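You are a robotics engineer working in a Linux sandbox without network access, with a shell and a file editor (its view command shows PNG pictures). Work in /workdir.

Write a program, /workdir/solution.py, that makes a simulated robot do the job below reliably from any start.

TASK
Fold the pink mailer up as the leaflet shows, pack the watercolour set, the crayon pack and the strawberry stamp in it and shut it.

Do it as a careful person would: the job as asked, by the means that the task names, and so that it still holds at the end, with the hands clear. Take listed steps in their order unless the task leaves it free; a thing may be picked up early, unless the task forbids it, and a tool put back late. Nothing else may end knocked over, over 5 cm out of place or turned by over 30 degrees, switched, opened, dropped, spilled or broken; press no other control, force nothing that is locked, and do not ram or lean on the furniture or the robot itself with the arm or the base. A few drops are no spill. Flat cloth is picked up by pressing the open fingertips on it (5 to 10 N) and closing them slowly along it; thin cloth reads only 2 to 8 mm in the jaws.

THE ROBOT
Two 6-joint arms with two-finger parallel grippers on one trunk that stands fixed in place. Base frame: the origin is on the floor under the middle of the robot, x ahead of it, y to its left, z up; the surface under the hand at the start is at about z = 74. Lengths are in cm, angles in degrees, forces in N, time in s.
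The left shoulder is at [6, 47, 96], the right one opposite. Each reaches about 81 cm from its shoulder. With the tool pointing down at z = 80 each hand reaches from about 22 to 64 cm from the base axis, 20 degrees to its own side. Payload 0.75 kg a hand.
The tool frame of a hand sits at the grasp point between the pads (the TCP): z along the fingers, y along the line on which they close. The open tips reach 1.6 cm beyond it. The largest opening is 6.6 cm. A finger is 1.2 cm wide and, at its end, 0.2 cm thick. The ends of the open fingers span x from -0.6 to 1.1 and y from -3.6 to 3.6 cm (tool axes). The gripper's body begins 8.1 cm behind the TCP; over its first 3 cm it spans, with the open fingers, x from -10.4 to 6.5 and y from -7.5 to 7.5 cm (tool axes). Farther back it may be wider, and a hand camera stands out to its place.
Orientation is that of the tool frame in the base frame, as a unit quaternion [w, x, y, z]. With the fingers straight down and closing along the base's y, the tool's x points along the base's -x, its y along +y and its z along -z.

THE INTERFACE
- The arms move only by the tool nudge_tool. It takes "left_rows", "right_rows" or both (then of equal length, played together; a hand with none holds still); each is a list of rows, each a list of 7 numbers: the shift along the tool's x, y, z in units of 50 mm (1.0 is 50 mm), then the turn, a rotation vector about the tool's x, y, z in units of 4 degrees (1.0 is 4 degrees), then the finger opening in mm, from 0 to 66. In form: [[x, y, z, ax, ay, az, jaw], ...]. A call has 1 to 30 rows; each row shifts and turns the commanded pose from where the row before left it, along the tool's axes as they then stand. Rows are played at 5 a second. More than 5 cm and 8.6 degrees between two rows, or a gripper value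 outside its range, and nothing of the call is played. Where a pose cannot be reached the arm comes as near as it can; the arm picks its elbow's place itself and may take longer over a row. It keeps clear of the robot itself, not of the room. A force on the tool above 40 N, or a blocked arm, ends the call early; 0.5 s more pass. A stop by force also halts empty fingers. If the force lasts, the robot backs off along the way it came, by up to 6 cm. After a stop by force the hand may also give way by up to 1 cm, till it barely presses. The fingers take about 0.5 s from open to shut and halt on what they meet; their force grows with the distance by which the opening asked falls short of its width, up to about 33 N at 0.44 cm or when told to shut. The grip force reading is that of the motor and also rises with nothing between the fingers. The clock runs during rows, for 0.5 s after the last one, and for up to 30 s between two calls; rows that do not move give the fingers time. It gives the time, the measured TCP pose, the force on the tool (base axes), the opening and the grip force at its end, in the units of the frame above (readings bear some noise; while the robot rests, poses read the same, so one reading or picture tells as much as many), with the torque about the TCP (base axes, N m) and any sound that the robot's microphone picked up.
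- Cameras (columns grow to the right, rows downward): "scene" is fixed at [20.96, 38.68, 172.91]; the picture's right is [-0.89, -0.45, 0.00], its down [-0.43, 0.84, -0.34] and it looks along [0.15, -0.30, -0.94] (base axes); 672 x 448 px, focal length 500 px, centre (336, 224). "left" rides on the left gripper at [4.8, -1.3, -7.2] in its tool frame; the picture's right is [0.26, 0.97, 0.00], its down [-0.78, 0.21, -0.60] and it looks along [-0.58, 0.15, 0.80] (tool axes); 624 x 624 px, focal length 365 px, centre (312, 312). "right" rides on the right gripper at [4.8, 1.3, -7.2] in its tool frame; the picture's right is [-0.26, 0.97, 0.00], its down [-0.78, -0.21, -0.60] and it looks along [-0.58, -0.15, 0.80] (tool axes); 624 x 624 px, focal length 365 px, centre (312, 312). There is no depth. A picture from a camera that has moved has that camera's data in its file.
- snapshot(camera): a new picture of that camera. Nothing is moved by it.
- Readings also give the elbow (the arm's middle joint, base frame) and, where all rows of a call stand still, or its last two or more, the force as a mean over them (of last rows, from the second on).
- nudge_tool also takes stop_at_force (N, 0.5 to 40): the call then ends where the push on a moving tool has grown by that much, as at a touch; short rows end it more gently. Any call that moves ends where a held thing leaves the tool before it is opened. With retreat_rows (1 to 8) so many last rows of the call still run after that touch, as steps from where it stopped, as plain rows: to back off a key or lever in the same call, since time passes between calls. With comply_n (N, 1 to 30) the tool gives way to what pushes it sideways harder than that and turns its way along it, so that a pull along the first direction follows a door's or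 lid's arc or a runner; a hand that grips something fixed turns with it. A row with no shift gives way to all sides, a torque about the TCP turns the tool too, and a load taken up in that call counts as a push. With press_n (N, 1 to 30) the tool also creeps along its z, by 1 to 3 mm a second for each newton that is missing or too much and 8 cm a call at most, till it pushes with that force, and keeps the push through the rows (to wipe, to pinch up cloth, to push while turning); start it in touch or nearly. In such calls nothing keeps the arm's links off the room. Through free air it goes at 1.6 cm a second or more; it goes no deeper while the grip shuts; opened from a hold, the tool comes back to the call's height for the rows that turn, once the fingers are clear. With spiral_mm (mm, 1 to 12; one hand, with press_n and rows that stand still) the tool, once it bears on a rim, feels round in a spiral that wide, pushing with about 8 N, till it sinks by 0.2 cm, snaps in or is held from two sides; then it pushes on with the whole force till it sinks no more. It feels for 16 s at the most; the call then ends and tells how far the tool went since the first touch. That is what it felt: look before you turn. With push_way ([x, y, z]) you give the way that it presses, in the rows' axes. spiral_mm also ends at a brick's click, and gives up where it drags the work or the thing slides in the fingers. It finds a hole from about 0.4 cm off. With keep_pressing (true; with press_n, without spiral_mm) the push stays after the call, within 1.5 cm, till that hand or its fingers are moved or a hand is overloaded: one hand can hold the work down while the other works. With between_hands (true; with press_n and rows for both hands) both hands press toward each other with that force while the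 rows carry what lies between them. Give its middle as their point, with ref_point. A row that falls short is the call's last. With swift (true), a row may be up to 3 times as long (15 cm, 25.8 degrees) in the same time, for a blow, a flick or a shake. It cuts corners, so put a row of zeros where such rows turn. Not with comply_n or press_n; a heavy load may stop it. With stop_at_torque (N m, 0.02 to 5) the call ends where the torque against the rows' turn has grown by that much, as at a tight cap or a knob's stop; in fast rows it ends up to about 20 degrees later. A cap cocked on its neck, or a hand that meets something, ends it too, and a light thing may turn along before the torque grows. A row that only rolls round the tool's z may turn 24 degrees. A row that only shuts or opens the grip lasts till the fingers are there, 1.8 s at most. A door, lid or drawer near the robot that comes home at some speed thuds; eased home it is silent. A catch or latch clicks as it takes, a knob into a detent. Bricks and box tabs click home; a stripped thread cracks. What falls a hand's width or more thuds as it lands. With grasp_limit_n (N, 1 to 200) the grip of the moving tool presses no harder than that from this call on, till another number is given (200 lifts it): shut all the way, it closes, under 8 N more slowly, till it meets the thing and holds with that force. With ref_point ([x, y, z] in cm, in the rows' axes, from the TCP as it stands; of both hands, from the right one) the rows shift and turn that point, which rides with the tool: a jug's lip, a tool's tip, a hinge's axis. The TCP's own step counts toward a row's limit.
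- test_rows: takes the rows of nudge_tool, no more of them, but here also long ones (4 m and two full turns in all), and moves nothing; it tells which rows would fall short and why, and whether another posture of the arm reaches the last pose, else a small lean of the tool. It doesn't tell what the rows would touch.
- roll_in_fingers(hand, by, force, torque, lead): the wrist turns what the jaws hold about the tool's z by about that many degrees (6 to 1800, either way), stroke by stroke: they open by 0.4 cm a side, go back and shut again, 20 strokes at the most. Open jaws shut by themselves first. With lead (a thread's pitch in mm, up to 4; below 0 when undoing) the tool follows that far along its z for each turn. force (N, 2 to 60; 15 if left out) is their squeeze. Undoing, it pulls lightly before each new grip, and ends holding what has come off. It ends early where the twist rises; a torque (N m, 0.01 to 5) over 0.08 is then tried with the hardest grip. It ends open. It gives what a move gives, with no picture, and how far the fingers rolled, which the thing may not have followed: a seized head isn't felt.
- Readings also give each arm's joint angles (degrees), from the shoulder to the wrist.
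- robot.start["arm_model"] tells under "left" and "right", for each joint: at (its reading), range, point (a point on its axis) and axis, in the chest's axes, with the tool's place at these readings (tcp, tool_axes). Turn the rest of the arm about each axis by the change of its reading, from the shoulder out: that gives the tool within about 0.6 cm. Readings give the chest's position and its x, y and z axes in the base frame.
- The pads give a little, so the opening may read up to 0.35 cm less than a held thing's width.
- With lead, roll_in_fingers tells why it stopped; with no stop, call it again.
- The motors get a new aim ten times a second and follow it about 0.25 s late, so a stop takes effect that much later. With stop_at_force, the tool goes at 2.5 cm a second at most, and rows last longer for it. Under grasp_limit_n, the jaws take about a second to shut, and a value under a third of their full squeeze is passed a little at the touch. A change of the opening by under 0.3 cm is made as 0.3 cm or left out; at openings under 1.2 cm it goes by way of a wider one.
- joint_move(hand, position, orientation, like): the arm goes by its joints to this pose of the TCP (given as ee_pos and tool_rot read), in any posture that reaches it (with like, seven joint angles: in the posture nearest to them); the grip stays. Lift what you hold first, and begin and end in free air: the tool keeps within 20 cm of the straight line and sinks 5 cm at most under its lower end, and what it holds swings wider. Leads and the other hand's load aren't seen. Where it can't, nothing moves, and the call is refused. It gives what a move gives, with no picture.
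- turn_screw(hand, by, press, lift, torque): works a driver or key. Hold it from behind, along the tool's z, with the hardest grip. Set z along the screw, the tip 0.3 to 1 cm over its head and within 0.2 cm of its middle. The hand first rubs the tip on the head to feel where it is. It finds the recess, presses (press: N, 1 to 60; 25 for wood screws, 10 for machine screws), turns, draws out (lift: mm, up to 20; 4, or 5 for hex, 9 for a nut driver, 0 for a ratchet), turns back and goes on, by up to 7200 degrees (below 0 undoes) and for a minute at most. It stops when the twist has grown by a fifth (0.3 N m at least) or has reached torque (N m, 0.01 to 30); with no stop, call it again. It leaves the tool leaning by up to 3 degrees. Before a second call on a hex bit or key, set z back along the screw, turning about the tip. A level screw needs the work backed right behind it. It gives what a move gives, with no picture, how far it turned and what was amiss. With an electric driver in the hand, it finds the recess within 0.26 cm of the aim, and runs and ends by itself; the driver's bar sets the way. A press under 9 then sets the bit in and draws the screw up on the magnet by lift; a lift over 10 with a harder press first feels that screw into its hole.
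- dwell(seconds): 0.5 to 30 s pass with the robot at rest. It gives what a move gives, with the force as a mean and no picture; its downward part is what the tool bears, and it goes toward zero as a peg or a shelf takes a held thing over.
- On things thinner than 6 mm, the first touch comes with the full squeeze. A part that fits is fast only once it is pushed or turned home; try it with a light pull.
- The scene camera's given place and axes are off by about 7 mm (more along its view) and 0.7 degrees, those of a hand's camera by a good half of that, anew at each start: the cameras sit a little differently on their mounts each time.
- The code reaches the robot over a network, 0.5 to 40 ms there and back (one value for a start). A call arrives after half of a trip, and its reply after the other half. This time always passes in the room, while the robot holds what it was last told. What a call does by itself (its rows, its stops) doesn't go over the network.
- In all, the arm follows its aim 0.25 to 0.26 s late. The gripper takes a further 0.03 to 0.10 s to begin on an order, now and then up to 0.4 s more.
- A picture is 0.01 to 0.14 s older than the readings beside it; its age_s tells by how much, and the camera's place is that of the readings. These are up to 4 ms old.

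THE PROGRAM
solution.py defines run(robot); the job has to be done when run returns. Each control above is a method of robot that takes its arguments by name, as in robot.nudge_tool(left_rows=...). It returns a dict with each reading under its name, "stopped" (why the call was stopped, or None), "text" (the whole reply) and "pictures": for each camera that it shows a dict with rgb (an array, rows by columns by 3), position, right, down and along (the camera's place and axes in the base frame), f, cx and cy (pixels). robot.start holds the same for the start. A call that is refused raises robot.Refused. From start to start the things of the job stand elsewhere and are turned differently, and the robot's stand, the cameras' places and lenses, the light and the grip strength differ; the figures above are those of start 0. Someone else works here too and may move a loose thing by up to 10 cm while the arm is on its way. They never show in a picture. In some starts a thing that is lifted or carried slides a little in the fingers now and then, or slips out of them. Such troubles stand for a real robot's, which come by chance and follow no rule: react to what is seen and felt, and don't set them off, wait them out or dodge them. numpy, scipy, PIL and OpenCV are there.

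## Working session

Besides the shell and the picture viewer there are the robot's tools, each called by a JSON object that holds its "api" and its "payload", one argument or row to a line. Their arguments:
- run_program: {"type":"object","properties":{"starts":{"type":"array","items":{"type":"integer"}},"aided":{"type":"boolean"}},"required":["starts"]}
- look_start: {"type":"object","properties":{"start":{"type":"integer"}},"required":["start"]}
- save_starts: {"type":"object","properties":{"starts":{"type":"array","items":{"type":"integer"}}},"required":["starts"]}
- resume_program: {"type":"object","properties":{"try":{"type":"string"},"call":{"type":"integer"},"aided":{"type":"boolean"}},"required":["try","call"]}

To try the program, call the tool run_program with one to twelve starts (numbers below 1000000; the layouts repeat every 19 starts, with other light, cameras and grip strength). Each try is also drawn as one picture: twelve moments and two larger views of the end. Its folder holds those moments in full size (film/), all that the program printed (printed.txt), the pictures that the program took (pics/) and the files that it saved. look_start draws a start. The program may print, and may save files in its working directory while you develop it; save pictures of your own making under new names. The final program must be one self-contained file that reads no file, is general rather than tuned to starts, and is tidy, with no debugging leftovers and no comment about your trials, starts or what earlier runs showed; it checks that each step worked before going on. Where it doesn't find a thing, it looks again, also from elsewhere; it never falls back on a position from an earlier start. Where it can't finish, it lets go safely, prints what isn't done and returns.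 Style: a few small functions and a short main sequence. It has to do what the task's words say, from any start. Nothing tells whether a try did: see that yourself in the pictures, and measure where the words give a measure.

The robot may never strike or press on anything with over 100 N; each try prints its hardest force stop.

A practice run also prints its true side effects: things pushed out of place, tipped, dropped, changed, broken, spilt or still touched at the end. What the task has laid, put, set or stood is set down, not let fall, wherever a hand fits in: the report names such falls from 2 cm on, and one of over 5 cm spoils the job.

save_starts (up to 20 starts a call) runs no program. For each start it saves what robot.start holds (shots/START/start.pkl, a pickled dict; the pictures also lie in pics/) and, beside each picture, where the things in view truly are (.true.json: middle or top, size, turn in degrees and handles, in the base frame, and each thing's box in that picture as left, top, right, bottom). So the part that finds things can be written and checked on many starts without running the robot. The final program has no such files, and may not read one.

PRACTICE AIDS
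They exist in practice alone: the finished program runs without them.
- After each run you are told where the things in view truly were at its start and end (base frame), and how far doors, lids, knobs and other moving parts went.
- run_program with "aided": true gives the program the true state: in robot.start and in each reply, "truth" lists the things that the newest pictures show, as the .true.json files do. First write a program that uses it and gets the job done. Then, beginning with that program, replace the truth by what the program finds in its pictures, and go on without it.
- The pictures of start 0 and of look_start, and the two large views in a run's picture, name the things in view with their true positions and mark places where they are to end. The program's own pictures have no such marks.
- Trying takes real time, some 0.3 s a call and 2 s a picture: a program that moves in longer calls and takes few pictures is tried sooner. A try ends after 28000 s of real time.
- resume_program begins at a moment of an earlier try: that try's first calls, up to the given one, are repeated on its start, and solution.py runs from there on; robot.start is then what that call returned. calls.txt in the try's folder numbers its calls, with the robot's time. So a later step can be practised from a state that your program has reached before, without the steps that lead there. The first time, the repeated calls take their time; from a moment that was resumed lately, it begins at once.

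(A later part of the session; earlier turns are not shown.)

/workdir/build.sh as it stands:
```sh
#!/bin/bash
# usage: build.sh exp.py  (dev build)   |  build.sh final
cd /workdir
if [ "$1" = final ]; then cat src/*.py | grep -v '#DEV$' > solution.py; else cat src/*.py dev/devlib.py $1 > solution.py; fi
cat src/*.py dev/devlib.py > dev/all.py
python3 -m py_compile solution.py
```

```bash
cd /workdir; cat src/c_vision.py
```

```text
# ---------------------------------------------------------------- the mailer's shape

CARD = 0.3  # thickness
HALF_DEPTH, HALF_WIDTH, HEIGHT = 6.65, 10.83, 6.8


def mirrored(half):
    return half + [(u, -v) for u, v in reversed(half)]


def panel_table():
    """name: (parent, point on its crease, crease axis for folding up, outline in the flat blank)."""
    panels = {
        "base": (None, (0, 0), X, mirrored([(-6.65, 10.83), (6.65, 10.83)])),
        "front": ("base", (-6.65, 0), Y, mirrored([(-13.3, 1.2), (-13.3, 10.5), (-6.65, 10.5)]) + [(-12.4, 0)]),
        "back": ("base", (6.65, 0), -Y, mirrored([(6.65, 10.5), (13.45, 10.5)])),
        "lid": ("back", (13.45, 0), -Y, mirrored([(13.45, 9.7), (26.15, 9.7)])),
        "tuck": ("lid", (26.15, 0), -Y, mirrored([(26.15, 9.23), (30.5, 9.23), (31.9, 8.65), (32.5, 7.27)])),
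    }
    ear = [(6.85, 10.5), (6.9, 16.65), (11.77, 16.65), (13.07, 14.1), (13.25, 10.5)]
    wing = [(13.6, 9.7), (14.5, 11.97), (15.95, 13.5), (17.8, 14.8), (19.3, 15.53), (23.7, 15.53), (25.7, 9.7)]
    for s in (1, -1):
        for name, parent, v, outline in (
                ("front ear", "front", 10.5, [(-u, v) for u, v in ear]),
                ("back ear", "back", 10.5, ear),
                ("wing", "lid", 9.7, wing),
                ("outer", "base", 10.83, [(-6.7, 10.83), (-6.7, 17.65), (6.7, 17.65), (6.7, 10.83)]),
                ("top", ("outer", s), 17.65, [(-6.4, 17.65), (-6.4, 18.34), (6.4, 18.34), (6.4, 17.65)]),
                ("inner", ("top", s), 18.34, [(-6.35, 18.34), (-6.1, 24.87), (6.1, 24.87), (6.35, 18.34)])):
            panels[name, s] = (parent, (0, s * v), s * X, [(a, s * b) for a, b in outline])
    return {name: (parent, vec(*point, CARD / 2), axis, np.array([(u, v, CARD / 2) for u, v in outline]))
            for name, (parent, point, axis, outline) in panels.items()}


PANELS = panel_table()
SLOTS = [np.array([(u + a, v + b, CARD / 2) for a, b in ((-1.35, -0.2), (1.35, -0.2), (1.35, 0.2), (-1.35, 0.2))])
         for u in (-3.4, 3.4) for v in (-10.14, 10.14)]


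class Mailer:
    """Where the mailer lies, how far each crease is folded and how many tabs of each side have clicked home."""

    def __init__(self, x, y, yaw):
        self.state = {"x": x, "y": y, "yaw": yaw, ("tabs", 1): 0, ("tabs", -1): 0, **{name: 0.0 for name in PANELS}}
        self.loose = list(PANELS)[1:]  # the creases that no tab locks yet

    def but(self, changes):
        """The same mailer with some entries of its state changed."""
        other = Mailer(0, 0, 0)
        other.state = {**self.state, **changes}
        return other

    def frame(self):
        return vec(self.state["x"], self.state["y"], TABLE), rot(Z, self.state["yaw"])

    def placements(self):
        """name: (turn, shift) that take a panel from the flat blank to the base frame."""
        origin, turn = self.frame()
        placed = {None: (turn, origin)}
        for name, (parent, point, axis, _) in PANELS.items():
            turn, shift = placed[parent]
            fold = turn @ rot(axis, self.state[name])
            placed[name] = fold, shift + turn @ point - fold @ point
        return placed

    def touch(self, point, z, y, jaw=SHUT, finger=0, push=(0, 0, 0)):
        """The pose with a fingertip (1 or -1 along y; 0: their middle) resting on a point; all in the mailer's frame."""
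        origin, turn = self.frame()
        tool = turn @ axes(z, y)
        tip = tool @ vec(0.25, finger * jaw / 20, 1.6) - Z * (np.abs(tool[2, :2]) @ (0.6, 0.2))
        return Pose(origin + turn @ point - tip, tool, jaw, turn @ push)

    def pinch(self, name, point, z, y, jaw=SHUT):
        """The pose with the TCP at a point (u, v) of a panel; point and tool axes are given as in the flat blank."""
        turn, shift = self.placements()[name]
        return Pose(shift + turn @ vec(*point, CARD / 2), turn @ axes(z, y), jaw)

    def outlines(self):
        """The corners of the panels, then those of the slots."""
        placed = self.placements()
        shapes = [(name, panel[3]) for name, panel in PANELS.items()] + [("base", slot) for slot in SLOTS]
        return [outline @ placed[name][0].T + placed[name][1] for name, outline in shapes]

    def edge_points(self):
        corners = np.vstack(self.outlines())
        return corners[EDGE_FROM] + (corners[EDGE_TO] - corners[EDGE_FROM]) * EDGE_SHARE[:, None]


def edge_samples(spacing=0.6):
    """For points spread along all edges: the corners they lie between and how far along."""
    samples, first = [], 0
    for outline in Mailer(0, 0, 0).outlines():
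        for i, j in zip(range(len(outline)), np.roll(range(len(outline)), -1)):
            n = int(np.linalg.norm(outline[j] - outline[i]) / spacing)
            samples += [(first + i, first + j, (k + 0.5) / n) for k in range(n if n > 1 else 0)]
        first += len(outline)
    return (np.array(column) for column in zip(*samples))


EDGE_FROM, EDGE_TO, EDGE_SHARE = edge_samples()


# ---------------------------------------------------------------- pictures

CAMERA_PLACE = vec(4.82, -1.27, -7.22)  # of the left hand, in its tool frame; the right one is mirrored
CAMERA_AXES = axes(vec(-0.578, 0.152, 0.802), vec(-0.775, 0.204, -0.597))


class View:
    """A picture, and the calibrated camera that took it."""

    def __init__(self, rig, arm=None):
        name = arm.name if arm else "scene"
        reply = rig.robot.snapshot(camera=name)
        picture = reply["pictures"][name]
        rig.truth = self.truth = reply.get("truth")  #DEV
        self.rig, self.arm, self.rgb, self.f = rig, arm, picture["rgb"], picture["f"]
        self.centre = vec(picture["cx"], picture["cy"]) - 0.5
        self.given = np.array(picture["position"]), axes(picture["along"], np.array(picture["down"]))
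        self.read = arm.read.copy() if arm else None
        self.aim()

    def aim(self):
        """Work out the camera's true place and axes from the present calibration."""
        if self.arm:
            mirror = vec(1, self.arm.side, 1)
            p, tool = forward(self.arm.side, self.read + self.arm.offset)
            self.place = p + tool @ (CAMERA_PLACE * mirror + self.arm.mount[:3])
            self.axes = tool @ from_rotvec(self.arm.mount[3:]) @ (
                CAMERA_AXES * mirror[:, None] * vec(self.arm.side, 1, 1))
        else:
            self.place = self.given[0] + self.rig.scene_mount[:3]
            self.axes = from_rotvec(self.rig.scene_mount[3:]) @ self.given[1]

    def depth(self, points):
        return (points - self.place) @ self.axes[:, 2]

    def project(self, points):
        seen = (points - self.place) @ self.axes
        return seen[..., :2] / np.maximum(seen[..., 2:], 0.5) * self.f + self.centre

    def colours(self):
        """How pink each pixel is (below 0: the blue table), and whether it shows something other than the robot."""
        r, g, b = cv2.split(cv2.GaussianBlur(self.rgb.astype(np.float32), (0, 0), 0.8))
        pink = np.minimum(r - g, r + b - 2 * g + 10) / (r + g + b + 60)
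        return pink, (r + g + b > 330) | (b - r > 0.09 * (r + g + b) + 12) | (pink > 0.075) & (r - g > 20)

    def votes(self):
        """1 where the picture is pink, 0 on the robot and -1 elsewhere."""
        pink, clear = self.colours()
        return np.where(pink > 0.04, 1, -1).astype(np.float32) * clear

    def plan(self, image, height, middle, reach, scale):
        """An image of this view as seen from above on a level plane: rows along x, columns along y."""
        ticks = np.arange(-reach * scale, reach * scale + 1) / scale
        x, y = np.meshgrid(ticks + middle[0], ticks + middle[1], indexing="ij")
        points = np.stack([x, y, np.full_like(x, height)], -1)
        pixels = np.where(self.depth(points)[..., None] > 1, self.project(points), -9).astype(np.float32)
        return cv2.remap(image, pixels[..., 0], pixels[..., 1], cv2.INTER_LINEAR)

    def silhouette(self, mailer):
        mask = np.zeros(self.rgb.shape[:2], np.uint8)
        for i, outline in enumerate(mailer.outlines()):
            if self.depth(outline).min() > 0.5 or i < len(PANELS):
                corners = np.clip(self.project(in_front(outline, self)), -3e3, 3e3)
                if len(corners) > 2 and (i < len(PANELS) or not mailer.state["front"]):
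                    cv2.fillPoly(mask, [np.round(corners * 8).astype(np.int32)], int(i < len(PANELS)), shift=3)
        return mask


def in_front(outline, view, near=2.0):
    """The part of a polygon that lies in front of the camera."""
    kept, depth = [], view.depth(outline) - near
    for a, b, da, db in zip(outline, np.roll(outline, -1, 0), depth, np.roll(depth, -1)):
        if da > 0:
            kept.append(a)
        if da * db < 0:
            kept.append(a + (b - a) * da / (da - db))
    return np.reshape(kept, (-1, 3))


def sample(image, pixels):
    return map_coordinates(image, [pixels[..., 1], pixels[..., 0]], order=1, output=np.float32)


def match_edges(view, mailer, reach):
    """Seek the mailer's outline within `reach` pixels of where it is expected: (samples, pixels, normals)."""
    corners, points = np.vstack(mailer.outlines()), mailer.edge_points()
    pixels = view.project(points)
    along = view.project(points + (corners[EDGE_TO] - corners[EDGE_FROM]) * 0.01) - pixels
    normals = along[:, ::-1] * vec(1, -1) / (np.linalg.norm(along, axis=1, keepdims=True) + 1e-9)
    mask = view.silhouette(mailer)
    sides = sample(mask, pixels - 2 * normals) - sample(mask, pixels + 2 * normals)
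    inside = np.all((pixels > 4) & (pixels < np.array(mask.shape[::-1]) - 5), axis=1)
    index = np.flatnonzero((np.abs(sides) > 0.7) & inside & (view.depth(points) > 3))
    normals = normals[index] * np.sign(sides[index])[:, None]
    steps = np.arange(-reach - 4, reach + 5)
    lines = pixels[index, None] + normals[:, None] * steps[:, None]
    pink, clear = (sample(image, lines) for image in view.colours())
    fits = (pink[:, 1:-7] > 0.045) & (clear[:, 1:-7] > 0.9) & (
        (pink[:, 7:-1] < 0.02) & (clear[:, 7:-1] > 0.9) | (pink[:, 6:-2] < 0.0) & (clear[:, 6:-2] > 0.9))
    drop = (pink[:, 2:-6] + pink[:, 3:-5] - pink[:, 5:-3] - pink[:, 6:-2]) / 2
    score = drop * fits / (1 + (steps[4:-4] / reach) ** 2)
    best, rows = np.clip(score.argmax(1), 1, 2 * reach - 1), np.arange(len(index))
    before, at, after = (np.maximum(drop[rows, best + k], 0) for k in (-1, 0, 1))
    shift = steps[4:-4][best] + (after - before) / (before + at + after + 1e-9)
    found = score.max(1) > 0.03
    return index[found], (pixels[index] + normals * shift[:, None])[found], normals[found]


def fit_edges(views, mailer, start, spread, apply, reaches, extra=lambda: ()):
    """Adjust values, which `apply` puts into effect, till the outline matches. Gives the pixel errors left."""
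    values = start
    for reach in reaches:
        apply(values)
        matches = [match_edges(view, mailer, reach) for view in views]

        def errors(trial):
            apply(trial)
            points = mailer.edge_points()
            return np.concatenate([((view.project(points[index]) - pixels) * normals).sum(1)
                                   for view, (index, pixels, normals) in zip(views, matches)])

        def cost(trial):
            e = errors(trial) / max(reach / 5, 1)
            return np.r_[np.sign(e) * np.sqrt(np.log1p(e * e)), (trial - start) / spread * 2, extra()]

        values = least_squares(cost, values, x_scale=spread, max_nfev=8).x
    return errors(values)


def fit_mailer(views, mailer, spread, reaches=(30, 18, 10, 6, 4)):
    """Refine those entries of the mailer's state that `spread` names, each uncertain by about that much."""
    def apply(values):
        mailer.state.update(zip(spread, values))

    start = vec(*(mailer.state[name] for name in spread))
    return fit_edges(views, mailer, start, vec(*spread.values()), apply, reaches)


def scan(views, mailer, choices):
    """Set entries of the state, one by one, to that choice with which the mailer covers the most pink and the least else."""
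    votes = [view.votes() for view in views]

    def merit(name, value):
        shapes = (view.silhouette(mailer.but({name: value})) for view in views)
        return sum(cv2.mean(vote, shape)[0] * cv2.countNonZero(shape) for vote, shape in zip(votes, shapes))

    for name, values in choices.items():
        mailer.state[name] = max(values, key=lambda value: merit(name, value) - 3 * abs(value - mailer.state[name]))


def seek(view, mailer, reach=80):
    """If the mailer's silhouette covers clearly more pink when shifted or turned, put it there."""
    votes, middle = np.pad(view.votes(), reach), mailer.frame()[0] + 4 * Z
    pixels_per_cm = (view.project(middle + np.array([X, Y])) - view.project(middle)).T
    shape = view.silhouette(mailer)
    best = (shape * view.votes()).sum() + 0.15 * shape.sum(), {}
    for yaw in mailer.state["yaw"] + np.arange(-60, 61, 6):
        shape = view.silhouette(mailer.but({"yaw": yaw})).astype(np.float32)
        _, score, _, pixel = cv2.minMaxLoc(cv2.matchTemplate(votes, shape, cv2.TM_CCORR))
        if score > best[0]:
            x, y = middle[:2] + np.linalg.solve(pixels_per_cm, vec(*pixel) - reach)
            best = score, {"x": x, "y": y, "yaw": yaw}
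    if best[1]: print("MOVED", np.round(list(best[1].values()), 1), np.round([mailer.state[k] for k in ("x", "y", "yaw")], 1))  #DEV
    mailer.state.update(best[1])


def wall_angles(view, mailer):
    """How far front and back wall are folded, told by the ends of the left ears as the hand that holds them sees them."""
    origin, turn = mailer.frame()
    w, u = np.mgrid[2.6:5.1:0.05, -3.5:3.5:0.02]
    grey, leans = cv2.GaussianBlur(view.rgb.sum(2, dtype=np.float32), (0, 0), 1), np.arange(-24, 24.1, 0.25)

    def edges(lean):
        points = np.stack([u + (w - 4) * sin(lean) / cos(lean), np.full_like(u, 11.3), w], -1)
        rows = sample(grey, view.project(origin + points @ turn.T))
        return np.sqrt(np.abs(np.diff(rows)) / (rows[:, 1:] + 30) * (rows[:, 1:] * rows[:, :-1] > 0)).mean(0)

    strength, found = np.array([edges(lean) for lean in leans]), []
    for _ in range(2):
        row, column = np.unravel_index(strength.argmax(), strength.shape)
        found.append((column, leans[row]))
        print("   edge", column, round(strength.max(), 2), end="")  #DEV
        strength[:, max(column - 38, 0):column + 38] = 0
    (_, front), (_, back) = sorted(found)
    print("   third", round(strength.max(), 2), end=""); walls_seen(view, mailer, 90 + front, 90 - back)  #DEV
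    return 90 + front, 90 - back


def find_blank(view):
    """Match the flat blank's shape against the pink in the scene picture."""
    scale, middle, reach = 2, (38, 5), 70
    pink, clear = view.colours()
    votes = view.plan(np.where(pink > 0.05, 1, -1).astype(np.float32) * clear, TABLE, middle, reach, scale)
    best = (0, None)
    for yaw in range(-180, 180, 3):
        shape = np.zeros((72 * scale + 1,) * 2, np.float32)
        for outline in Mailer(36, 36, yaw).outlines()[:len(PANELS)]:
            cv2.fillPoly(shape, [np.round(outline[:, 1::-1] * scale).astype(np.int32)], 1)
        shape = 2 * shape - cv2.dilate(shape, np.ones((9, 9)))
        _, score, _, (column, row) = cv2.minMaxLoc(cv2.matchTemplate(votes, shape, cv2.TM_CCORR))
        if score > best[0]:
            best = score, Mailer(middle[0] - reach + row / scale + 36, middle[1] - reach + column / scale + 36, yaw)
    return best[1] if best[0] > 600 * scale ** 2 else None


FINGERTIPS = np.array([[0.82, -3.3, 1.6], [0.82, 3.3, 1.6]])  # the corners next to the camera, with open jaws


def find_fingertips(views):
    """The pixels of both fingertips: the fingers are what stays dark in all of one hand's pictures."""
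    dark = cv2.GaussianBlur(np.max([view.rgb for view in views], axis=(0, 3)), (0, 0), 0.8) < 120
    rows, columns = np.nonzero(dark)
    pixels, side, found = np.c_[columns, rows].astype(float), views[0].arm.side, []
    for tip, way in zip(expected_fingertips(views[0])[::side], (vec(0.7 * side, -0.7), vec(-0.15 * side, -1))):
        near = pixels[np.linalg.norm(pixels - tip, axis=1) < 70]
        found.append(near[np.argsort(near @ way)[-3:]].mean(0) + way if len(near) > 3 else tip)
    return np.array(found[::side])


def expected_fingertips(view):
    p, tool = forward(view.arm.side, view.read + view.arm.offset)
    return view.project(p + FINGERTIPS @ tool.T)


def calibrate(rig, mailer, views):
    """Fit the joints' offsets, the cameras' mounts and the blank's place to pictures of the flat blank."""
    own = [[view for view in views if view.arm is arm] for arm in rig.arms]
    tips = [find_fingertips(group) for group in own]

    def apply(values):
        mailer.state.update(zip(("x", "y", "yaw"), values))
        (rig.scene_mount, rig.left.offset, rig.left.mount, rig.right.offset,
         rig.right.mount) = values[3:].reshape(5, 6).copy()
        for view in views:
            view.aim()

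    def tip_errors():
        return np.ravel([expected_fingertips(group[0]) - pixels for group, pixels in zip(own, tips)]) * 1.5

    start = np.r_[[mailer.state[name] for name in ("x", "y", "yaw")], np.zeros(30)]
    spread = np.r_[3, 3, 3, [0.7] * 6, [0.8, 0.6, 0.6, 3, 2, 4, *[0.35] * 6] * 2]
    errors = fit_edges(views, mailer, start, spread, apply, (70, 50, 35, 20, 10, 6, 4), tip_errors)
    print("calib", len(errors), np.median(np.abs(errors)).round(2), np.mean(np.abs(errors) < 2.5).round(2), "tips", (tip_errors() / 1.5).round(1), np.round([mailer.state[k] for k in ("x", "y", "yaw")], 2))  #DEV
    print(" offsets", *[a.offset.round(1) for a in rig.arms]); dump_views("views.pkl", views, mailer)  #DEV
    return len(errors) > 600 and np.mean(np.abs(errors) < 2.5) > 0.7
```

```bash
cd /workdir; cat src/f_pack.py; cat dev/devlib.py; cat dev/e32.py dev/e43.py
```

```text
# ---------------------------------------------------------------- packing

BOARD = TABLE + 0.9
HANDY = vec(42, -26, 0)  # where the right hand works with the most room
BESIDE = vec(36, -24, TABLE + 9)  # on the way from the board to the mailer


class Hue(NamedTuple):
    middle: float
    spread: float
    strength: float  # the least saturation at the middle
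    glow: float = 40  # the least brightness


class Thing(NamedTuple):
    name: str
    size: tuple  # length, width, height
    hue: Hue
    patch: tuple  # size of what shows that hue
    spot: tuple  # u, v and the heading of its length in the mailer
    aside: float = 0  # lowered this far to the left of its spot, it nudges its neighbour along


RED, YELLOW, GREEN, BLUE = Hue(2, 35, 0.55, 105), Hue(58, 26, 0.3), Hue(125, 90, 0.45), Hue(219, 35, 0.55)
# The things lie close together in the middle, for the lid's wings need the room along the side walls.
THINGS = (Thing("watercolour set", (11, 5, 1.6), BLUE, (11, 5, 1.6), (0, -4.1, 0)),
          Thing("crayon pack", (9.2, 5.4, 1.7), YELLOW, (9.2, 5.4, 1.7), (0, 1, 0), 1.8),
          Thing("strawberry stamp", (4.5, 4.5, 1.8), RED, (2.6, 2.6, 0), (-1.9, 5.8, -90), 1))


def hue_plan(view, hue, middle, reach, scale):
    """Seen from above at the height of `middle`: 1 on what has this hue, 0 on other print, glare and the robot, else below 0."""
    h, s, v = cv2.split(cv2.cvtColor(view.plan(view.rgb, middle[2], middle, reach, scale).astype(np.float32), cv2.COLOR_RGB2HSV))
    own = (s * (1 - np.abs(wrap(h - hue.middle)) / hue.spread) > hue.strength) & (v > hue.glow)
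    own = cv2.morphologyEx(own.astype(np.uint8), cv2.MORPH_CLOSE, np.ones((int(0.8 * scale) * 2 + 1,) * 2))
    return np.where(own, 1, np.where((s > 0.7) | (s < 0.12) | (v < 55), 0, -0.5)).astype(np.float32)


def locate(views, thing, guess, reach, headings=range(0, 180, 3), scale=8):
    """Seek a thing round a guess at its top's middle. Gives that point, its heading and how well it matches."""
    rim = 7
    plans = [hue_plan(view, thing.hue, guess, reach + rim, scale) for view in views]
    box = np.array([(a, b, c) for a in (-0.5, 0.5) for b in (-0.5, 0.5) for c in (0, -1)]) * thing.patch
    best = guess, 0, 0
    for heading in headings:
        match, area = 0, 0
        for view, plan in zip(views, plans):
            rays = guess + box @ rot(Z, heading).T - view.place
            corners = view.place + rays * (guess[2] - view.place[2]) / rays[:, 2:] - guess + rim
            shape = np.zeros((2 * rim * scale + 1,) * 2, np.float32)
            cv2.fillConvexPoly(shape, cv2.convexHull(np.round(corners[:, 1::-1] * scale * 8).astype(np.int32)), 1, shift=3)
            halo = cv2.dilate(shape, np.ones((scale + 1,) * 2)) - shape
            match, area = match + cv2.matchTemplate(plan, shape - 0.5 * halo, cv2.TM_CCORR), area + shape.sum()
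        _, score, _, (column, row) = cv2.minMaxLoc(match)
        if score / area > best[2]:
            best = guess + vec(row / scale - reach, column / scale - reach, 0), heading, score / area
    return best


def inside(mailer, point):
    origin, turn = mailer.frame()
    return np.all(np.abs(turn.T @ (point - origin))[:2] < (HALF_DEPTH, HALF_WIDTH))


def find(rig, arm, mailer, thing):
    """Where a thing lies outside the mailer, roughly: the scene camera looks first, then the hand's from several places."""
    for place in (None, (34, -24), (34, -40), (48, -32), (46, -22)):
        if place:
            rig.approach({arm: [Pose(vec(*place, 104), axes(leaning(0, 25), Y), OPEN)] * 2})
        top, heading, match = locate([View(rig, place and arm)], thing, vec(42, -15, BOARD + thing.size[2]), 40,
                                     range(0, 180, 10), 3)
        print("find", thing.name, top.round(1), heading, round(match, 2))  #DEV
        if match > 0.28 and not inside(mailer, top):
            return top, heading
    raise Trouble(f"the {thing.name} isn't in view")


def inspect(rig, arm, thing, guess, turned):
    """From close by: the middle of the thing's top and its heading."""
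    matches = {}
    for height, aside in ((14, -1), (11, 5), (7, 2)):
        rig.approach({arm: [holding(guess + (height - thing.size[2]) * Z + aside * level(turned), turned, OPEN)] * 2})
        view = View(rig, arm)
        matches[view] = locate([view], thing, guess, 4, range(0, 180, 10), 4)[2]
    views = [view for view, match in matches.items() if match >= 0.75 * max(matches.values())]  # without glare
    top, heading, match = locate(views, thing, guess, 4)
    print("inspect", top.round(2), heading, round(match, 2), np.round(list(matches.values()), 2))  #DEV
    if match < 0.4:
        raise Trouble(f"the {thing.name} isn't where it seemed to be")
    if thing.hue == RED:  # the berry is printed off the middle and askew; its leaves tell how
        berry, leaves = (np.argwhere(hue_plan(views[-1], hue, top, 2.5, 10) > 0.5) / 10 - 2.5 for hue in (RED, GREEN))
        if min(len(berry), len(leaves)) > 30:
            way = leaves.mean(0) - berry.mean(0)
            top, heading = top + vec(*berry.mean(0) + 0.28 * way, 0), np.degrees(np.arctan2(way[1], way[0])) - 109
    beside = top + np.outer((-1, 1), level(heading + 90)) * (thing.size[1] / 2 + 0.9) - thing.size[2] * Z
    red, _, blue = (sample(views[-1].rgb[..., i], views[-1].project(beside)) for i in range(3))
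    return vec(*top[:2], (TABLE if np.all(blue > red) else BOARD) + thing.size[2]), heading


def holding(foot, heading, jaw):
    """The upright pose that holds a thing whose underside has its middle at `foot`."""
    return Pose(foot + 1.85 * Z - 0.7 * level(heading), axes(-Z, level(heading - 90)), jaw)


def grasp_heading(arm, thing, top, heading):
    """The best way round for the hand to take a thing, clear of the robot and the mailer; None if there is none."""
    options = []
    for turned in heading + np.arange(0, 360, 90 if thing.size[0] == thing.size[1] else 180):
        pose = holding(top - thing.size[2] * Z, turned, OPEN)
        if arm.at_ease(pose):
            options.append(((HAND_OUTLINE @ pose.tool[1]).max(), turned))
    return min(options)[1] if options else None


def drag_closer(rig, arm, thing, top, heading):
    """Reach over a thing and draw it, with both fingertips behind it, to where the hand can take it."""
    way = unit((HANDY - top) * (1, 0.3, 0))
    distance = next((d for d in range(15) if grasp_heading(arm, thing, top + way * d, heading) is not None), 15)
    x, y, _ = top - way * (max(np.abs(way @ rot(Z, heading)) @ thing.size / 2, 3) + 2.3)
    short = max(CHEST + 2.2 - x, 0)  # where the robot's front leaves no room behind it, the tips bear on its top
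    point = x + short, y, BOARD - TABLE + np.interp(short, (0, 1.2), (0.7, thing.size[2] - 0.45))
    start = Mailer(0, 0, 0).touch(point, -cos(34) * Z - sin(34) * way, Y - way[1] * way, 26)
    end = start.shifted(way * (distance + 3.5))
    rig.approach({arm: [start.backed(12), start.backed(3)]})
    rig.move({arm: [start, end, end.shifted(2 * Z - way), end.backed(12)]}, 0.5)
    park(rig, arm)


def pick(rig, arm, mailer, thing):
    """Find a thing, take it and lift it. Gives a picture of it in the jaws, or None if it had to be drawn closer first."""
    top, heading = find(rig, arm, mailer, thing)
    turned = grasp_heading(arm, thing, top, heading)
    if turned is not None:
        top, heading = inspect(rig, arm, thing, top, turned)
        turned = grasp_heading(arm, thing, top, heading)
    if turned is None:
        return drag_closer(rig, arm, thing, top, heading)
    grip = holding(top - thing.size[2] * Z, turned, OPEN)
    rig.approach({arm: [grip.shifted(7 * Z), grip.shifted(2.5 * Z)]})
    rig.move({arm: [grip]}, 0.5)
    where(rig, rig.m, "around", arm)  #DEV
    rig.move({arm: [grip._replace(jaw=SHUT)] * 3})
    print("width", arm.width)  #DEV
    if abs(arm.width - thing.size[1]) > 0.5:
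        raise Trouble(f"the fingers missed the {thing.name}")
    taken = View(rig, arm)
    rig.move({arm: [grip._replace(jaw=SHUT).shifted(8 * Z)]})
    return taken


def slippage(before, after, thing):
    """How far the print of a held thing has shifted along the tool's x between two pictures."""
    def colours(view, shift):
        p, tool = forward(view.arm.side, view.read + view.arm.offset)
        x, y = np.mgrid[-2:2:0.1, -1.8:1.8:0.1].reshape(2, -1)
        pixels = view.project(p + np.c_[x + 0.7 + shift, y, np.full_like(x, 1.85 - thing.size[2])] @ tool.T)
        rgb = np.array([sample(view.rgb[..., i], pixels) for i in range(3)])
        return (rgb - rgb.min(0)) / (np.ptp(rgb, axis=0) + 30)

    return min(np.arange(-2, 2.1, 0.1), key=lambda shift: np.abs(colours(after, shift) - colours(before, 0)).mean())


def put(rig, arm, mailer, thing, taken):
    """Set the thing in the jaws down on its spot in the mailer."""
    origin, turn = mailer.frame()
    u, v, heading = thing.spot + vec(0, 0, mailer.state["yaw"])
    slid = 0

    def at(height, jaw=SHUT, aside=0, nearer=0):
        return holding(origin + turn @ vec(u - nearer, v + aside, height) - slid * level(heading), heading, jaw)

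    rig.approach({arm: [holding(BESIDE, thing.spot[2], SHUT), at(9, nearer=2), at(8.5, SHUT, thing.aside, 1)]})
    slid = slippage(taken, View(rig, arm), thing)
    print("in hand", round(slid, 2), arm.width)  #DEV
    if arm.width < thing.size[1] - 0.5:
        raise Trouble(f"the {thing.name} has slipped out")
    rig.move({arm: [at(8, SHUT, thing.aside), at(0.7, SHUT, thing.aside), at(0.7), at(CARD - 0.15)]}, 0.5)
    where(rig, mailer, "down", arm)  #DEV
    height, jaw = arm.pose()[0][2] - at(0).p[2], min(10 * arm.width + 9, OPEN)
    rig.move({arm: [at(height), *[at(height, jaw)] * 3, at(8, jaw), at(9, OPEN, nearer=2)]})


def packed(rig, arm, mailer, thing):
    """Look into the mailer from above: does the thing lie in it?"""
    origin, turn = mailer.frame()
    above = Pose(origin + turn @ vec(-2.5, 0, 14), turn @ axes(leaning(0, 15), -Y), OPEN)
    rig.approach({arm: [above] * 2})
    top, _, match = locate([View(rig, arm)], thing, origin + (CARD + thing.size[2]) * Z, 10, range(0, 180, 6), 5)
    print("packed", (turn.T @ (top - origin)).round(1), round(match, 2)); items(rig, mailer)  #DEV
    rig.move({arm: [above.shifted(vec(-2, -14, 2))]}, 2)
    return match > 0.35 and inside(mailer, top)


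def pack(rig, mailer, thing):
    """Move a thing into the mailer, again if need be, till the hand's camera shows it there."""
    arm, carried, done = rig.right, False, False
    for _ in range(8):
        with attempt(rig):
            bring(rig, mailer, FOR_PACKING)
            let_go(rig, *rig.arms)
            taken = pick(rig, arm, mailer, thing)
            if taken:
                carried = True
                put(rig, arm, mailer, thing, taken)
        with attempt(rig):
            done = carried and packed(rig, arm, mailer, thing)
            park(rig, arm)
        look(rig, mailer)
        if done:
            return
    raise Trouble(f"the {thing.name} can't be packed")

import pickle, os, sys, time
np.set_printoptions(precision=2, suppress=True, linewidth=200)
class Counted:
    def __init__(self, robot, n=0):
        self._r, self.n, self.start, self.Refused = robot, n, robot.start, robot.Refused
    def __getattr__(self, name):
        f = getattr(self._r, name)
        def g(**k):
            self.n += 1
            return f(**k)
        return g
def checkpoint(tag, rig, mailer, **extra):
    d = dict(arms=[dict(a.__dict__) for a in rig.arms], rig={k: v for k, v in rig.__dict__.items() if k not in ('robot', 'left', 'right', 'arms', 'views', 'reply', 'm')}, mailer=dict(mailer.__dict__), n=rig.robot.n, extra=extra)
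    pickle.dump(d, open(f'ck_{tag}.pkl', 'wb')); print('CHECKPOINT', tag, 'call', rig.robot.n)
def restore(robot, path):
    d = pickle.load(open(path, 'rb'))
    rig = Rig.__new__(Rig); rig.clicks = 0; rig.__dict__.update(d['rig']); rig.robot = Counted(robot, d['n']) if robot else None
    rig.arms = []
    for a in d['arms']:
        arm = Arm.__new__(Arm); arm.push = np.zeros(3); arm.vigour = 1.0; arm.__dict__.update(a); rig.arms.append(arm)
    rig.left, rig.right = rig.arms
    m = Mailer(0, 0, 0); m.__dict__.update(d['mailer']); m.state = {('tabs', 1): 0, ('tabs', -1): 0, **m.state}
    return rig, m
def overlay(view, mailer, name=None):
    im = view.rgb.copy()
    for o in mailer.outlines():
        o = in_front(o, view)
        if len(o) > 2: cv2.polylines(im, [np.round(np.clip(view.project(o), -3e3, 3e3) * 8).astype(np.int32)], True, (0, 255, 0), 1, cv2.LINE_AA, 3)
    if name: cv2.imwrite(name, im[..., ::-1])
    return im
def dump_views(name, views, mailer):
    pickle.dump(([dict({k: v for k, v in v.__dict__.items() if k not in ('rig', 'arm')}, armname=v.arm.name if v.arm else None) for v in views], dict(mailer.state)), open(name, 'wb'))
def load_views(name, rig):
    ds, st = pickle.load(open(name, 'rb')); out = []
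    for d in ds:
        v = View.__new__(View); v.__dict__.update(d); v.rig = rig; v.arm = getattr(rig, d['armname']) if d['armname'] else None; out.append(v)
    m = Mailer(0, 0, 0); m.state.update(st)
    return out, m
def short(n):
    w = n.replace('pink mailer', '').split()
    return ''.join(x[0] for x in w).upper() if len(w) > 1 else (w[0] if w else 'box')
KEYS = {'front ear': 'front ear', 'back ear': 'back ear', 'lid wing': 'wing', 'outer wall': 'outer', 'wall top': 'top', 'inner wall': 'inner'}
def true_state(T, yaw0):
    st = {}; axis = {}; piv = {}; cen = {}
    for t in T:
        if t['name'] == 'pink mailer': st.update(x=t['centre'][0], y=t['centre'][1], yaw=wrap(t['yaw'] + 90), tilt=t['tilt'])
        if 'now' in t and t['name'].startswith('pink'):
            w = t['name'].replace('pink mailer ', '').split(); s = {'left': 1, 'right': -1}.get(w[0])
            key = (KEYS[' '.join(w[1:])], s) if s else {'front wall': 'front', 'back wall': 'back', 'lid': 'lid'}.get(' '.join(w), 'tuck')
            st[key] = t['now']; axis[key] = np.array(t['axis']) * (s or 1); piv[key] = np.array(t['pivot']); cen[key] = np.array(t['centre'])
    Tm = rot(Z, st.get('yaw', yaw0))
    def elev(name):
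        for s in (1, -1):
            if (name, s) in axis: a = Tm.T @ axis[name, s]; return np.degrees(np.arctan2(a[2], a[0]))
    if 'back' not in st and elev('back ear') is not None: st['back'] = elev('back ear')
    if 'front' not in st and elev('front ear') is not None: st['front'] = -elev('front ear')
    if 'lid' not in st and 'back' in st and elev('wing') is not None: st['lid'] = wrap(elev('wing') - st['back'])
    for s in (1, -1):
        for k in ('top', 'inner'):
            if (k, s) in piv and ('outer', s) not in st and k == 'top' and 'x' in st:
                a = Tm.T @ (piv[k, s] - (st['x'], st['y'], 74.15)); st['outer', s] = np.degrees(np.arctan2(a[2], a[1] * s - 10.83))
    return st
def show(st):
    n = lambda k: k if isinstance(k, str) else 'LR'[k[1] < 0] + ''.join(w[0] for w in k[0].split())
    return ' '.join(f"{n(k)}={v:.{1 if k in ('x', 'y') else 0}f}" for k, v in st.items() if abs(v) > 2.5 or k in ('x', 'y', 'yaw'))
def truth(rig, tag='', *arms):
    T = []
    if globals().get('QUIET'): return
    for a in arms or (None,): v = View(rig, a); T += rig.truth or []
    st = true_state(T, rig.m.state['yaw']); rig.true = st
    print(f'[{tag}] #{rig.robot.n}', show({k: st[k] for k in ['x', 'y', 'yaw', 'tilt', *PANELS] if k in st and (k in rig.m.loose or k not in PANELS or abs(st[k] - 90) > 6)}))
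    return v
def where(rig, mailer, tag='', *arms):
    o, T = mailer.frame()
    print(f'  ({tag})', *[f"{a.name[0]} miss {(T.T @ (a.pose()[0] - a.goal()[0])).round(1)} {np.linalg.norm(to_rotvec(a.pose()[1].T @ a.goal()[1])):.0f}deg F {a.force.round()} w {a.width}" for a in arms or rig.arms])
def tipat(arm, m, finger=0):
    o, T = m.frame(); p, R = arm.pose()
    return T.T @ (p + R @ vec(0.25, finger * arm.width / 2, 1.6) - o)
def relook(rig, m, tag='', arms=(None,), extra={}):
    v = truth(rig, tag, *arms[::-1])
    m.state.update({k: x for k, x in rig.true.items() if k != 'tilt'})
    e = fit_mailer([v], m, {'x': 1, 'y': 1, 'yaw': 3, **extra}, (12, 8, 4))
    print('    fit', len(e), np.median(np.abs(e)).round(2), np.round([m.state[k] for k in ('x', 'y', 'yaw', *extra)], 2))
    return v
STATES = {}
def _state(rig):
    import copy
    return copy.deepcopy(dict(arms=[dict(a.__dict__) for a in rig.arms], rig={k: v for k, v in rig.__dict__.items() if k not in ('robot', 'left', 'right', 'arms', 'views', 'reply', 'm', 'truth')}, mailer=dict(rig.m.__dict__), n=rig.robot.n))
def _save(rig):
    if getattr(rig, 'm', None) is not None and hasattr(rig.robot, 'n'):
        STATES[rig.robot.n] = _state(rig); pickle.dump(STATES, open('states.pkl', 'wb'))
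_play = Rig.play
def _play2(self, tracks, **o):
    _save(self); r = _play(self, tracks, **o); _save(self); return r
Rig.play = _play2
def at(robot, name, n):
    """state of try `name` after call n"""
    S = pickle.load(open(f'/workdir/runs/{name}/states.pkl', 'rb'))
    k = max(k for k in S if k <= n); d = S[k]; d['n'] = n; print('resumed from state', k, 'at call', n)
    pickle.dump(d, open('/tmp/_ck.pkl', 'wb'))
    rig, m = restore(robot, '/tmp/_ck.pkl'); STATES.update({j: s for j, s in S.items() if j < k})
    return rig, m
_restore = restore
def restore(robot, path):
    rig, m = _restore(robot, path); rig.m = m; return rig, m

_update = Rig.update
def _update2(self, reply):
    _update(self, reply)
    for l in reply['text'].split('\n'):
        if any(w in l for w in ('sound', 'click', 'heard', 'thud', 'microphone')): print('  SOUND', self.robot.n if hasattr(self.robot, 'n') else '', l[:150])
Rig.update = _update2
def record(rig, m, views, creases):
    rig_prior[:] = [dict(m.state), creases, time.process_time()]
rig_prior = []
def report(rig, m, views, errors, creases):
    st = true_state([t for v in views for t in v.truth or []], m.state['yaw']); rig.true = st; rig.truth = [t for v in views for t in v.truth or []]
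    n = lambda k: k if isinstance(k, str) else 'LR'[k[1] < 0] + ''.join(w[0] for w in k[0].split())
    keys = [k for k in ('x', 'y', 'yaw', *PANELS) if k in PLACE or k in m.loose and (abs(m.state[k]) > 6 or abs(st.get(k, 0)) > 6 or k in rig_prior[1]) or k not in m.loose and abs(st.get(k, m.state[k]) - m.state[k]) > 6]
    def one(k):
        d = 1 if k in ('x', 'y') else 0
        off = k in st and abs(st[k] - m.state[k]) > (0.45 if d else 1.5 if k == 'yaw' else 5)
        return f"{n(k)}={m.state[k]:.{d}f}" + (f"(!{st[k]:.{d}f})" if off else '')
    print(f"[look] #{rig.robot.n} t={rig.reply['time_s']:.0f}", *map(one, keys), f"e={np.mean(np.abs(errors) < 2):.2f}", *(['TILT', st['tilt']] if st.get('tilt', 0) > 2 else []))
    with open('looks.pkl', 'ab') as f:
        pickle.dump(([dict({k: v for k, v in v.__dict__.items() if k not in ('rig', 'arm', 'truth', 'rgb')}, png=cv2.imencode('.png', v.rgb)[1], armname=v.arm.name if v.arm else None) for v in views], rig_prior[0], rig_prior[1], st, rig.robot.n), f)
    _save(rig)
def failed(rig, e):
    import traceback; print('   at', [f'{f.name}:{f.lineno}' for f in traceback.extract_tb(e.__traceback__)][1:-1], rig.robot.n)
    if 'DRY' in globals(): raise e
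    truth(rig, 'trouble')
def items(rig, m):
    o, T = m.frame()
    for t in {t['name']: t for t in rig.truth or []}.values():
        if t['name'] in [x.name for x in THINGS]: print('   ', t['name'], (T.T @ (t['centre'] - o)).round(1), wrap(t['yaw'] - m.state['yaw'], 180).round(), t['tilt'])
def steps(rig, m, first=0, last=99):
    todo = [(fold, x) for x in FOLDING] + [(pack, (x,)) for x in THINGS] + [(fold, x) for x in SHUTTING]
    for i, (f, args) in list(enumerate(todo))[first:last]:
        print('==', i, args[0].name if f is pack else args[2].__name__, 'from call', rig.robot.n); _save(rig)
        try: f(rig, m, *args)
        except Exception as e:
            if 'DRY' in globals(): raise
            import traceback; print('FAILED', repr(e), [f'{f.name}:{f.lineno}' for f in traceback.extract_tb(e.__traceback__)], rig.robot.n); return truth(rig, 'failed')
    let_go(rig, *rig.arms); print('END')

_print = print
def print(*a, **k):
    if 'file' in k or 'DRY' in globals(): return _print(*a, **k)
    with open('log.txt', 'a') as f: _print(*a, **k, file=f)
def at_any(robot, *options):
    def off(o):
        S = pickle.load(open(f'/workdir/runs/{o[0]}/states.pkl', 'rb')); d = S[max(k for k in S if k <= o[1])]
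        return sum(np.abs(np.delete(robot.start[a['name'] + '_joint angles'], 2) - a['read']).sum() for a in d['arms'])
    o = min(options, key=off); print('AT', o, round(off(o), 1))
    return (*at(robot, *o[:2]), *o[2:])
def walls_seen(view, m, front, back):
    st = true_state(view.truth or [], m.state['yaw']); a = view.arm
    print(f"  walls {front:.1f}/{back:.1f} true {st.get('front', 0):.1f}/{st.get('back', 0):.1f} jaw {a.jaw:.0f} w {a.width} roll {np.degrees(np.arcsin(a.goal().tool[2, 1])):.0f} dz {a.pose()[0][2] - a.goal()[0][2]:.1f}")
    with open('ears.pkl', 'ab') as f: pickle.dump((dict({k: x for k, x in view.__dict__.items() if k not in ('rig', 'arm', 'truth', 'rgb')}, png=cv2.imencode('.png', view.rgb)[1]), dict(m.state), st, a.pose(), a.width), f)
def run(robot):
    if 'DRY' in globals():
        rig, m = restore(robot, '/workdir/runs/017_start5/ck_ready.pkl')
        park(rig, *rig.arms); NOTES.clear()
    else:
        rig = Rig(Counted(robot)); m = rig.m = get_ready(rig)
    steps(rig, m)
_T = {'w': (52.5, -29.1, -86), 'c': (43.7, -30, -81), 's': (59, -28.2, -79)}
_seat = seat_tabs
class _V:
    def __init__(s, *a): pass
def _find(rig, arm, m, th): x, y, h = _T[th.name[0]]; return vec(x, y, 76.5), h
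DRY_STUBS = dict(View=_V, find=_find, inspect=lambda rig, arm, th, top, t: _find(None, None, None, th), locate=lambda v, th, g, *a: (g, 0, 1), slippage=lambda *a: 0, items=lambda *a: None, seat_tabs=lambda rig, *a: (_seat(rig, *a), setattr(rig, 'clicks', rig.clicks + 2)))
DRY_LOOK = {('wing', 1): [22, 48], 'back': [44, 79], 'front': [17, 85]}
VERBOSE=True
def run(robot):
    rig, m = at_any(robot, ('093_start54', 240), ('093_start52', 229), ('093_start53', 213))[:2]
    steps(rig, m, 9, 10)
```

```bash
cd /workdir; ls runs | tail -8; for d in runs/106_* runs/107_*; do echo "## $d"; cut -c1-200 $d/log.txt; done; cat dev/dryf.sh dev/fuzz.py | head -120
```

```text
100_start52
101_start55
102_start54
103_start52
104_start54
105_start52
106_start52
107_start54
## runs/106_start52
AT ('093_start52', 229) 0.1
resumed from state 229 at call 229
== 9 roll_side from call 229
   edge 227 0.61   edge 138 0.51   third 0.09  walls 78.8/83.0 true 78.5/83.9 jaw 34 w 3.23 roll -1 dz 0.4
   edge 230 0.6   edge 144 0.52   third 0.1  walls 80.8/82.0 true 80.3/82.5 jaw 31 w 3.2 roll 2 dz 0.5
[held] #237 x=35.2 y=11.5 yaw=-5 front=80 back=82 lid=9 Lfe=88 Lbe=82 Lw=-3 Rbe=81
  () l miss [ 0.5 -0.1  0.5] 1deg F [ 1.  0. 22.] w 3.2 r miss [ 0.2 -0.1  0.5] 1deg F [ 3.  0. -4.] w 6.6
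[up] #241 x=35.2 y=11.5 yaw=-6 front=81 back=82 lid=9 Lfe=88 Lbe=82 Lw=-3 Rfe=83 Rbe=82 Ro=54 Rt=3 Ri=23
  () l miss [ 0.5 -0.1  0.5] 2deg F [ 1.  1. 24.] w 3.17 r miss [ 0.2 -0.4 -0. ] 0deg F [ -8. -11.   3.] w 6.6
[over] #243 x=35.2 y=11.5 yaw=-6 front=81 back=83 lid=9 Lfe=88 Lbe=82 Lw=-3 Rfe=99 Rbe=101 Ro=92 Rt=31 Ri=41
  () l miss [ 0.5 -0.1  0.5] 2deg F [ 0.  2. 23.] w 3.17 r miss [ 0.4 -0.2  0.2] 1deg F [ -6. -12.   5.] w 4.88
   edge 229 0.58   edge 143 0.47   third 0.15  walls 80.0/81.5 true 80.8/82.5 jaw 31 w 3.17 roll 2 dz 0.5
   edge 218 0.54   edge 153 0.48   third 0.08  walls 84.8/86.2 true 85.4/87.1 jaw 19 w 1.62 roll 3 dz 0.5
   edge 213 0.46   edge 162 0.44   third 0.08  walls 87.5/87.2 true 87.7/89.4 jaw 14 w 1.07 roll 5 dz 0.4
[low] #250 x=35.2 y=11.5 yaw=-6 front=88 back=89 lid=9 Lfe=88 Lbe=83 Lw=-3 Rfe=90 Rbe=90 Ro=89 Rt=98 Ri=54
  () r miss [0.3 0.1 0.4] 1deg F [-11. -21.   4.] w 3.83
   edge 162 0.6   edge 210 0.52   third 0.08  walls 88.0/89.0 true 88.0/89.4 jaw 14 w 1.1 roll 5 dz 0.5
[squeezed] #253 x=35.3 y=11.5 yaw=-6 front=88 back=89 lid=9 Lfe=89 Lbe=84 Lw=-3 Ro=90 Rt=76 Ri=104
  () r miss [0.3 0.  0.2] 1deg F [12. 26. -6.] w 0.85
  SOUND 254 heard: click, click
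[seated] #255 x=35.2 y=11.1 yaw=-6 front=89 back=90 lid=10 Lfe=86 Lbe=79 Lw=-3 Ro=90 Rt=84 Ri=96
  () r miss [ 0.1 -0.3 -0.4] 0deg F [ 0.  3. 25.] w 0.9
[look] #265 t=722 x=35.3 y=10.7 yaw=-5 lid=13 Lfe=103(!86) Lbe=88(!79) e=0.79
END
## runs/107_start54
AT ('093_start54', 240) 0.3
resumed from state 240 at call 240
== 9 roll_side from call 240
   edge 250 0.55   edge 154 0.48   third 0.11  walls 82.5/81.0 true 82.3/81.4 jaw 34 w 3.25 roll -1 dz 0.3
[held] #246 x=35.0 y=11.9 yaw=-5 front=82 back=81 lid=4 Lfe=84 Lbe=78 Lw=-3 Rfe=84
  () l miss [0.3 0.1 0.3] 1deg F [ 6.  2. 20.] w 3.25 r miss [ 0.1 -0.   0.4] 1deg F [ 4. -0. -3.] w 6.6
[up] #250 x=35.0 y=11.9 yaw=-5 front=82 back=82 lid=4 Lfe=85 Lbe=79 Lw=-3 Rfe=84 Rbe=82 Ro=58 Rt=3 Ri=18
  () l miss [0.3 0.1 0.3] 1deg F [ 3.  2. 24.] w 3.23 r miss [ 0.1 -0.   0. ] 1deg F [ -8. -12.   2.] w 6.6
[over] #252 x=35.0 y=11.9 yaw=-5 front=82 back=82 lid=4 Lfe=85 Lbe=79 Lw=-3 Rfe=107 Rbe=106 Ro=92 Rt=38 Ri=33
  () l miss [0.2 0.  0.3] 1deg F [ 3.  3. 22.] w 3.23 r miss [ 0.2 -0.2  0.1] 0deg F [ -9. -18.   4.] w 4.95
   edge 244 0.54   edge 152 0.53   third 0.11  walls 82.8/82.8 true 82.5/81.9 jaw 34 w 3.23 roll -1 dz 0.3
   edge 161 0.63   edge 243 0.53   third 0.12  walls 86.0/82.8 true 85.4/84.2 jaw 24 w 2.28 roll -1 dz 0.5
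   edge 235 0.52   edge 165 0.5   third 0.07  walls 87.5/86.0 true 86.5/87.1 jaw 17 w 1.43 roll -4 dz 0.4
   edge 232 0.52   edge 164 0.51   third 0.07  walls 86.8/86.8 true 86.0/88.3 jaw 14 w 1.41 roll -6 dz 0.6
[low] #261 x=35.0 y=11.9 yaw=-5 front=86 back=88 lid=4 Lfe=87 Lbe=80 Lw=-3 Rbe=90 Ro=89 Rt=98 Ri=54
  () r miss [0.  0.2 0.2] 0deg F [-10. -20.   4.] w 3.88
   edge 227 0.52   edge 160 0.41   third 0.07  walls 86.5/87.0 true 86.3/88.3 jaw 14 w 1.38 roll -6 dz 0.5
[squeezed] #264 x=35.0 y=11.9 yaw=-5 front=86 back=88 lid=4 Lfe=87 Lbe=80 Lw=-3 Rbe=90 Ro=90 Rt=70 Ri=110
  () r miss [ 0.  -0.   0.1] 0deg F [ 4. 10. -6.] w 0.83
  SOUND 265 heard: click, click
[seated] #266 x=35.0 y=11.6 yaw=-5 front=88 back=90 lid=5 Lfe=84 Lbe=77 Lw=-3 Rbe=90 Ro=90 Rt=84 Ri=96
  () r miss [-0.1 -0.3 -0.5] 1deg F [-1.  3. 23.] w 0.92
[look] #276 t=751 x=35.7(!35.0) y=11.3 yaw=-6 lid=8 Lfe=95(!83) Lbe=87(!76) e=0.81
END
#!/bin/bash
cd /workdir; ./build.sh $1 && python3 dev/dry.py $2 | grep -v '^drag:.*\(dummy-wing\|finger-back ear\|rail-plate 2\)'
"""dry runs with the mailer anywhere within tolerance and random joint offsets: lists what can't be reached"""
import sys, os, io, contextlib, traceback, collections
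os.makedirs('/tmp/dry', exist_ok=True); os.chdir('/tmp/dry')
g = {'__name__': 'sol', 'DRY': True}
exec(compile(open('/workdir/solution.py').read(), 'solution.py', 'exec'), g)
np = g['np']; rng = np.random.default_rng(int(sys.argv[2]) if len(sys.argv) > 2 else 0)
class Fake:
    start = {}; Refused = Exception
    def __getattr__(self, n): return lambda **k: {}
worst = {}; STAGE = ['']
def play(self, tracks, **o):
    fr = [f for f in traceback.extract_stack() if f.filename == 'solution.py' and f.name not in ('move', 'approach', 'park', 'run', 'steps', 'fold', 'take_hold', 'let_go', 'bring')][-2:]
    tag = STAGE[0] + ' ' + '/'.join(f'{f.name}:{f.lineno}' for f in fr)
    for arm, track in tracks.items():
        Q = np.array([t[0] for t in track]); d = np.minimum(Q - g['JOINT_LOW'], g['JOINT_HIGH'] - Q)
        j = int(d.min(0).argmin()); key = (tag, arm.name, j + 1); worst[key] = min(worst.get(key, 99), d.min())
        q, jaw, arm.push = track[-1]; arm.aim = arm.read = q; arm.jaw = jaw; arm.width = jaw / 10 or 4.98
    self.reply = {'text': '', 'stopped': None}
g["Rig"].align = lambda s: None; g["Rig"].play = play; g['Rig'].update = lambda s, r: None
for n in ('truth', 'relook', 'checkpoint', 'where', 'check', 'report', '_save'): g[n] = lambda *a, **k: None
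LOOK = {}
def look(rig, m, *creases):
    for c in creases:
        if LOOK.get(c): m.state[c] = LOOK[c].pop(0)
g['look'] = look; g.update(g.get('DRY_STUBS', {}))
_bring = g['bring']
def bring(rig, m, goal):
    was = [m.state[k] for k in g['PLACE']]; _bring(rig, m, goal)
    if was != [m.state[k] for k in g['PLACE']] or rng.random() < 0.2: m.state.update(zip(g['PLACE'], np.array(goal) + np.clip(rng.normal(0, 1, 3), -0.99, 0.99) * g['TOLERANCE']))
g['bring'] = bring
def pr(*a, **k):
    if a and a[0] == '==': STAGE[0] = str(a[1])
g['print'] = pr
fails = collections.defaultdict(list)
def failed(rig, e):
    tb = [f for f in traceback.extract_tb(e.__traceback__) if f.name not in ('move', 'approach', 'reach', 'fold', 'take_hold', '<listcomp>', '<dictcomp>', 'bring')]
    fails[STAGE[0] + ' ' + '/'.join(f'{f.name}:{f.lineno}' for f in tb)].append((str(e)[4:], np.round([rig.m.state[k] for k in g['PLACE']], 1).tolist()))
    raise Skip
class Skip(Exception): pass
g['failed'] = failed
N = int(sys.argv[1]) if len(sys.argv) > 1 else 10
for i in range(N):
    rig, m = g['restore'](Fake(), '/workdir/runs/017_start5/ck_ready.pkl'); g['park'](rig, *rig.arms)
    for a in rig.arms: a.offset = rng.normal(0, 1, 6) * (0.8, 0.5, 0.5, 2.5, 1.5, 2.5)
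    LOOK.update({k: list(v) for k, v in g['DRY_LOOK'].items()})
    try: g['steps'](rig, m)
    except Skip: pass
    except g['Trouble'] as e:
        with contextlib.suppress(Skip): failed(rig, e)
for k, v in fails.items(): print('FAIL', k, len(v), v[:2])
for k, v in worst.items():
    if v < 2.5: print('tight', k, round(v, 1))
```

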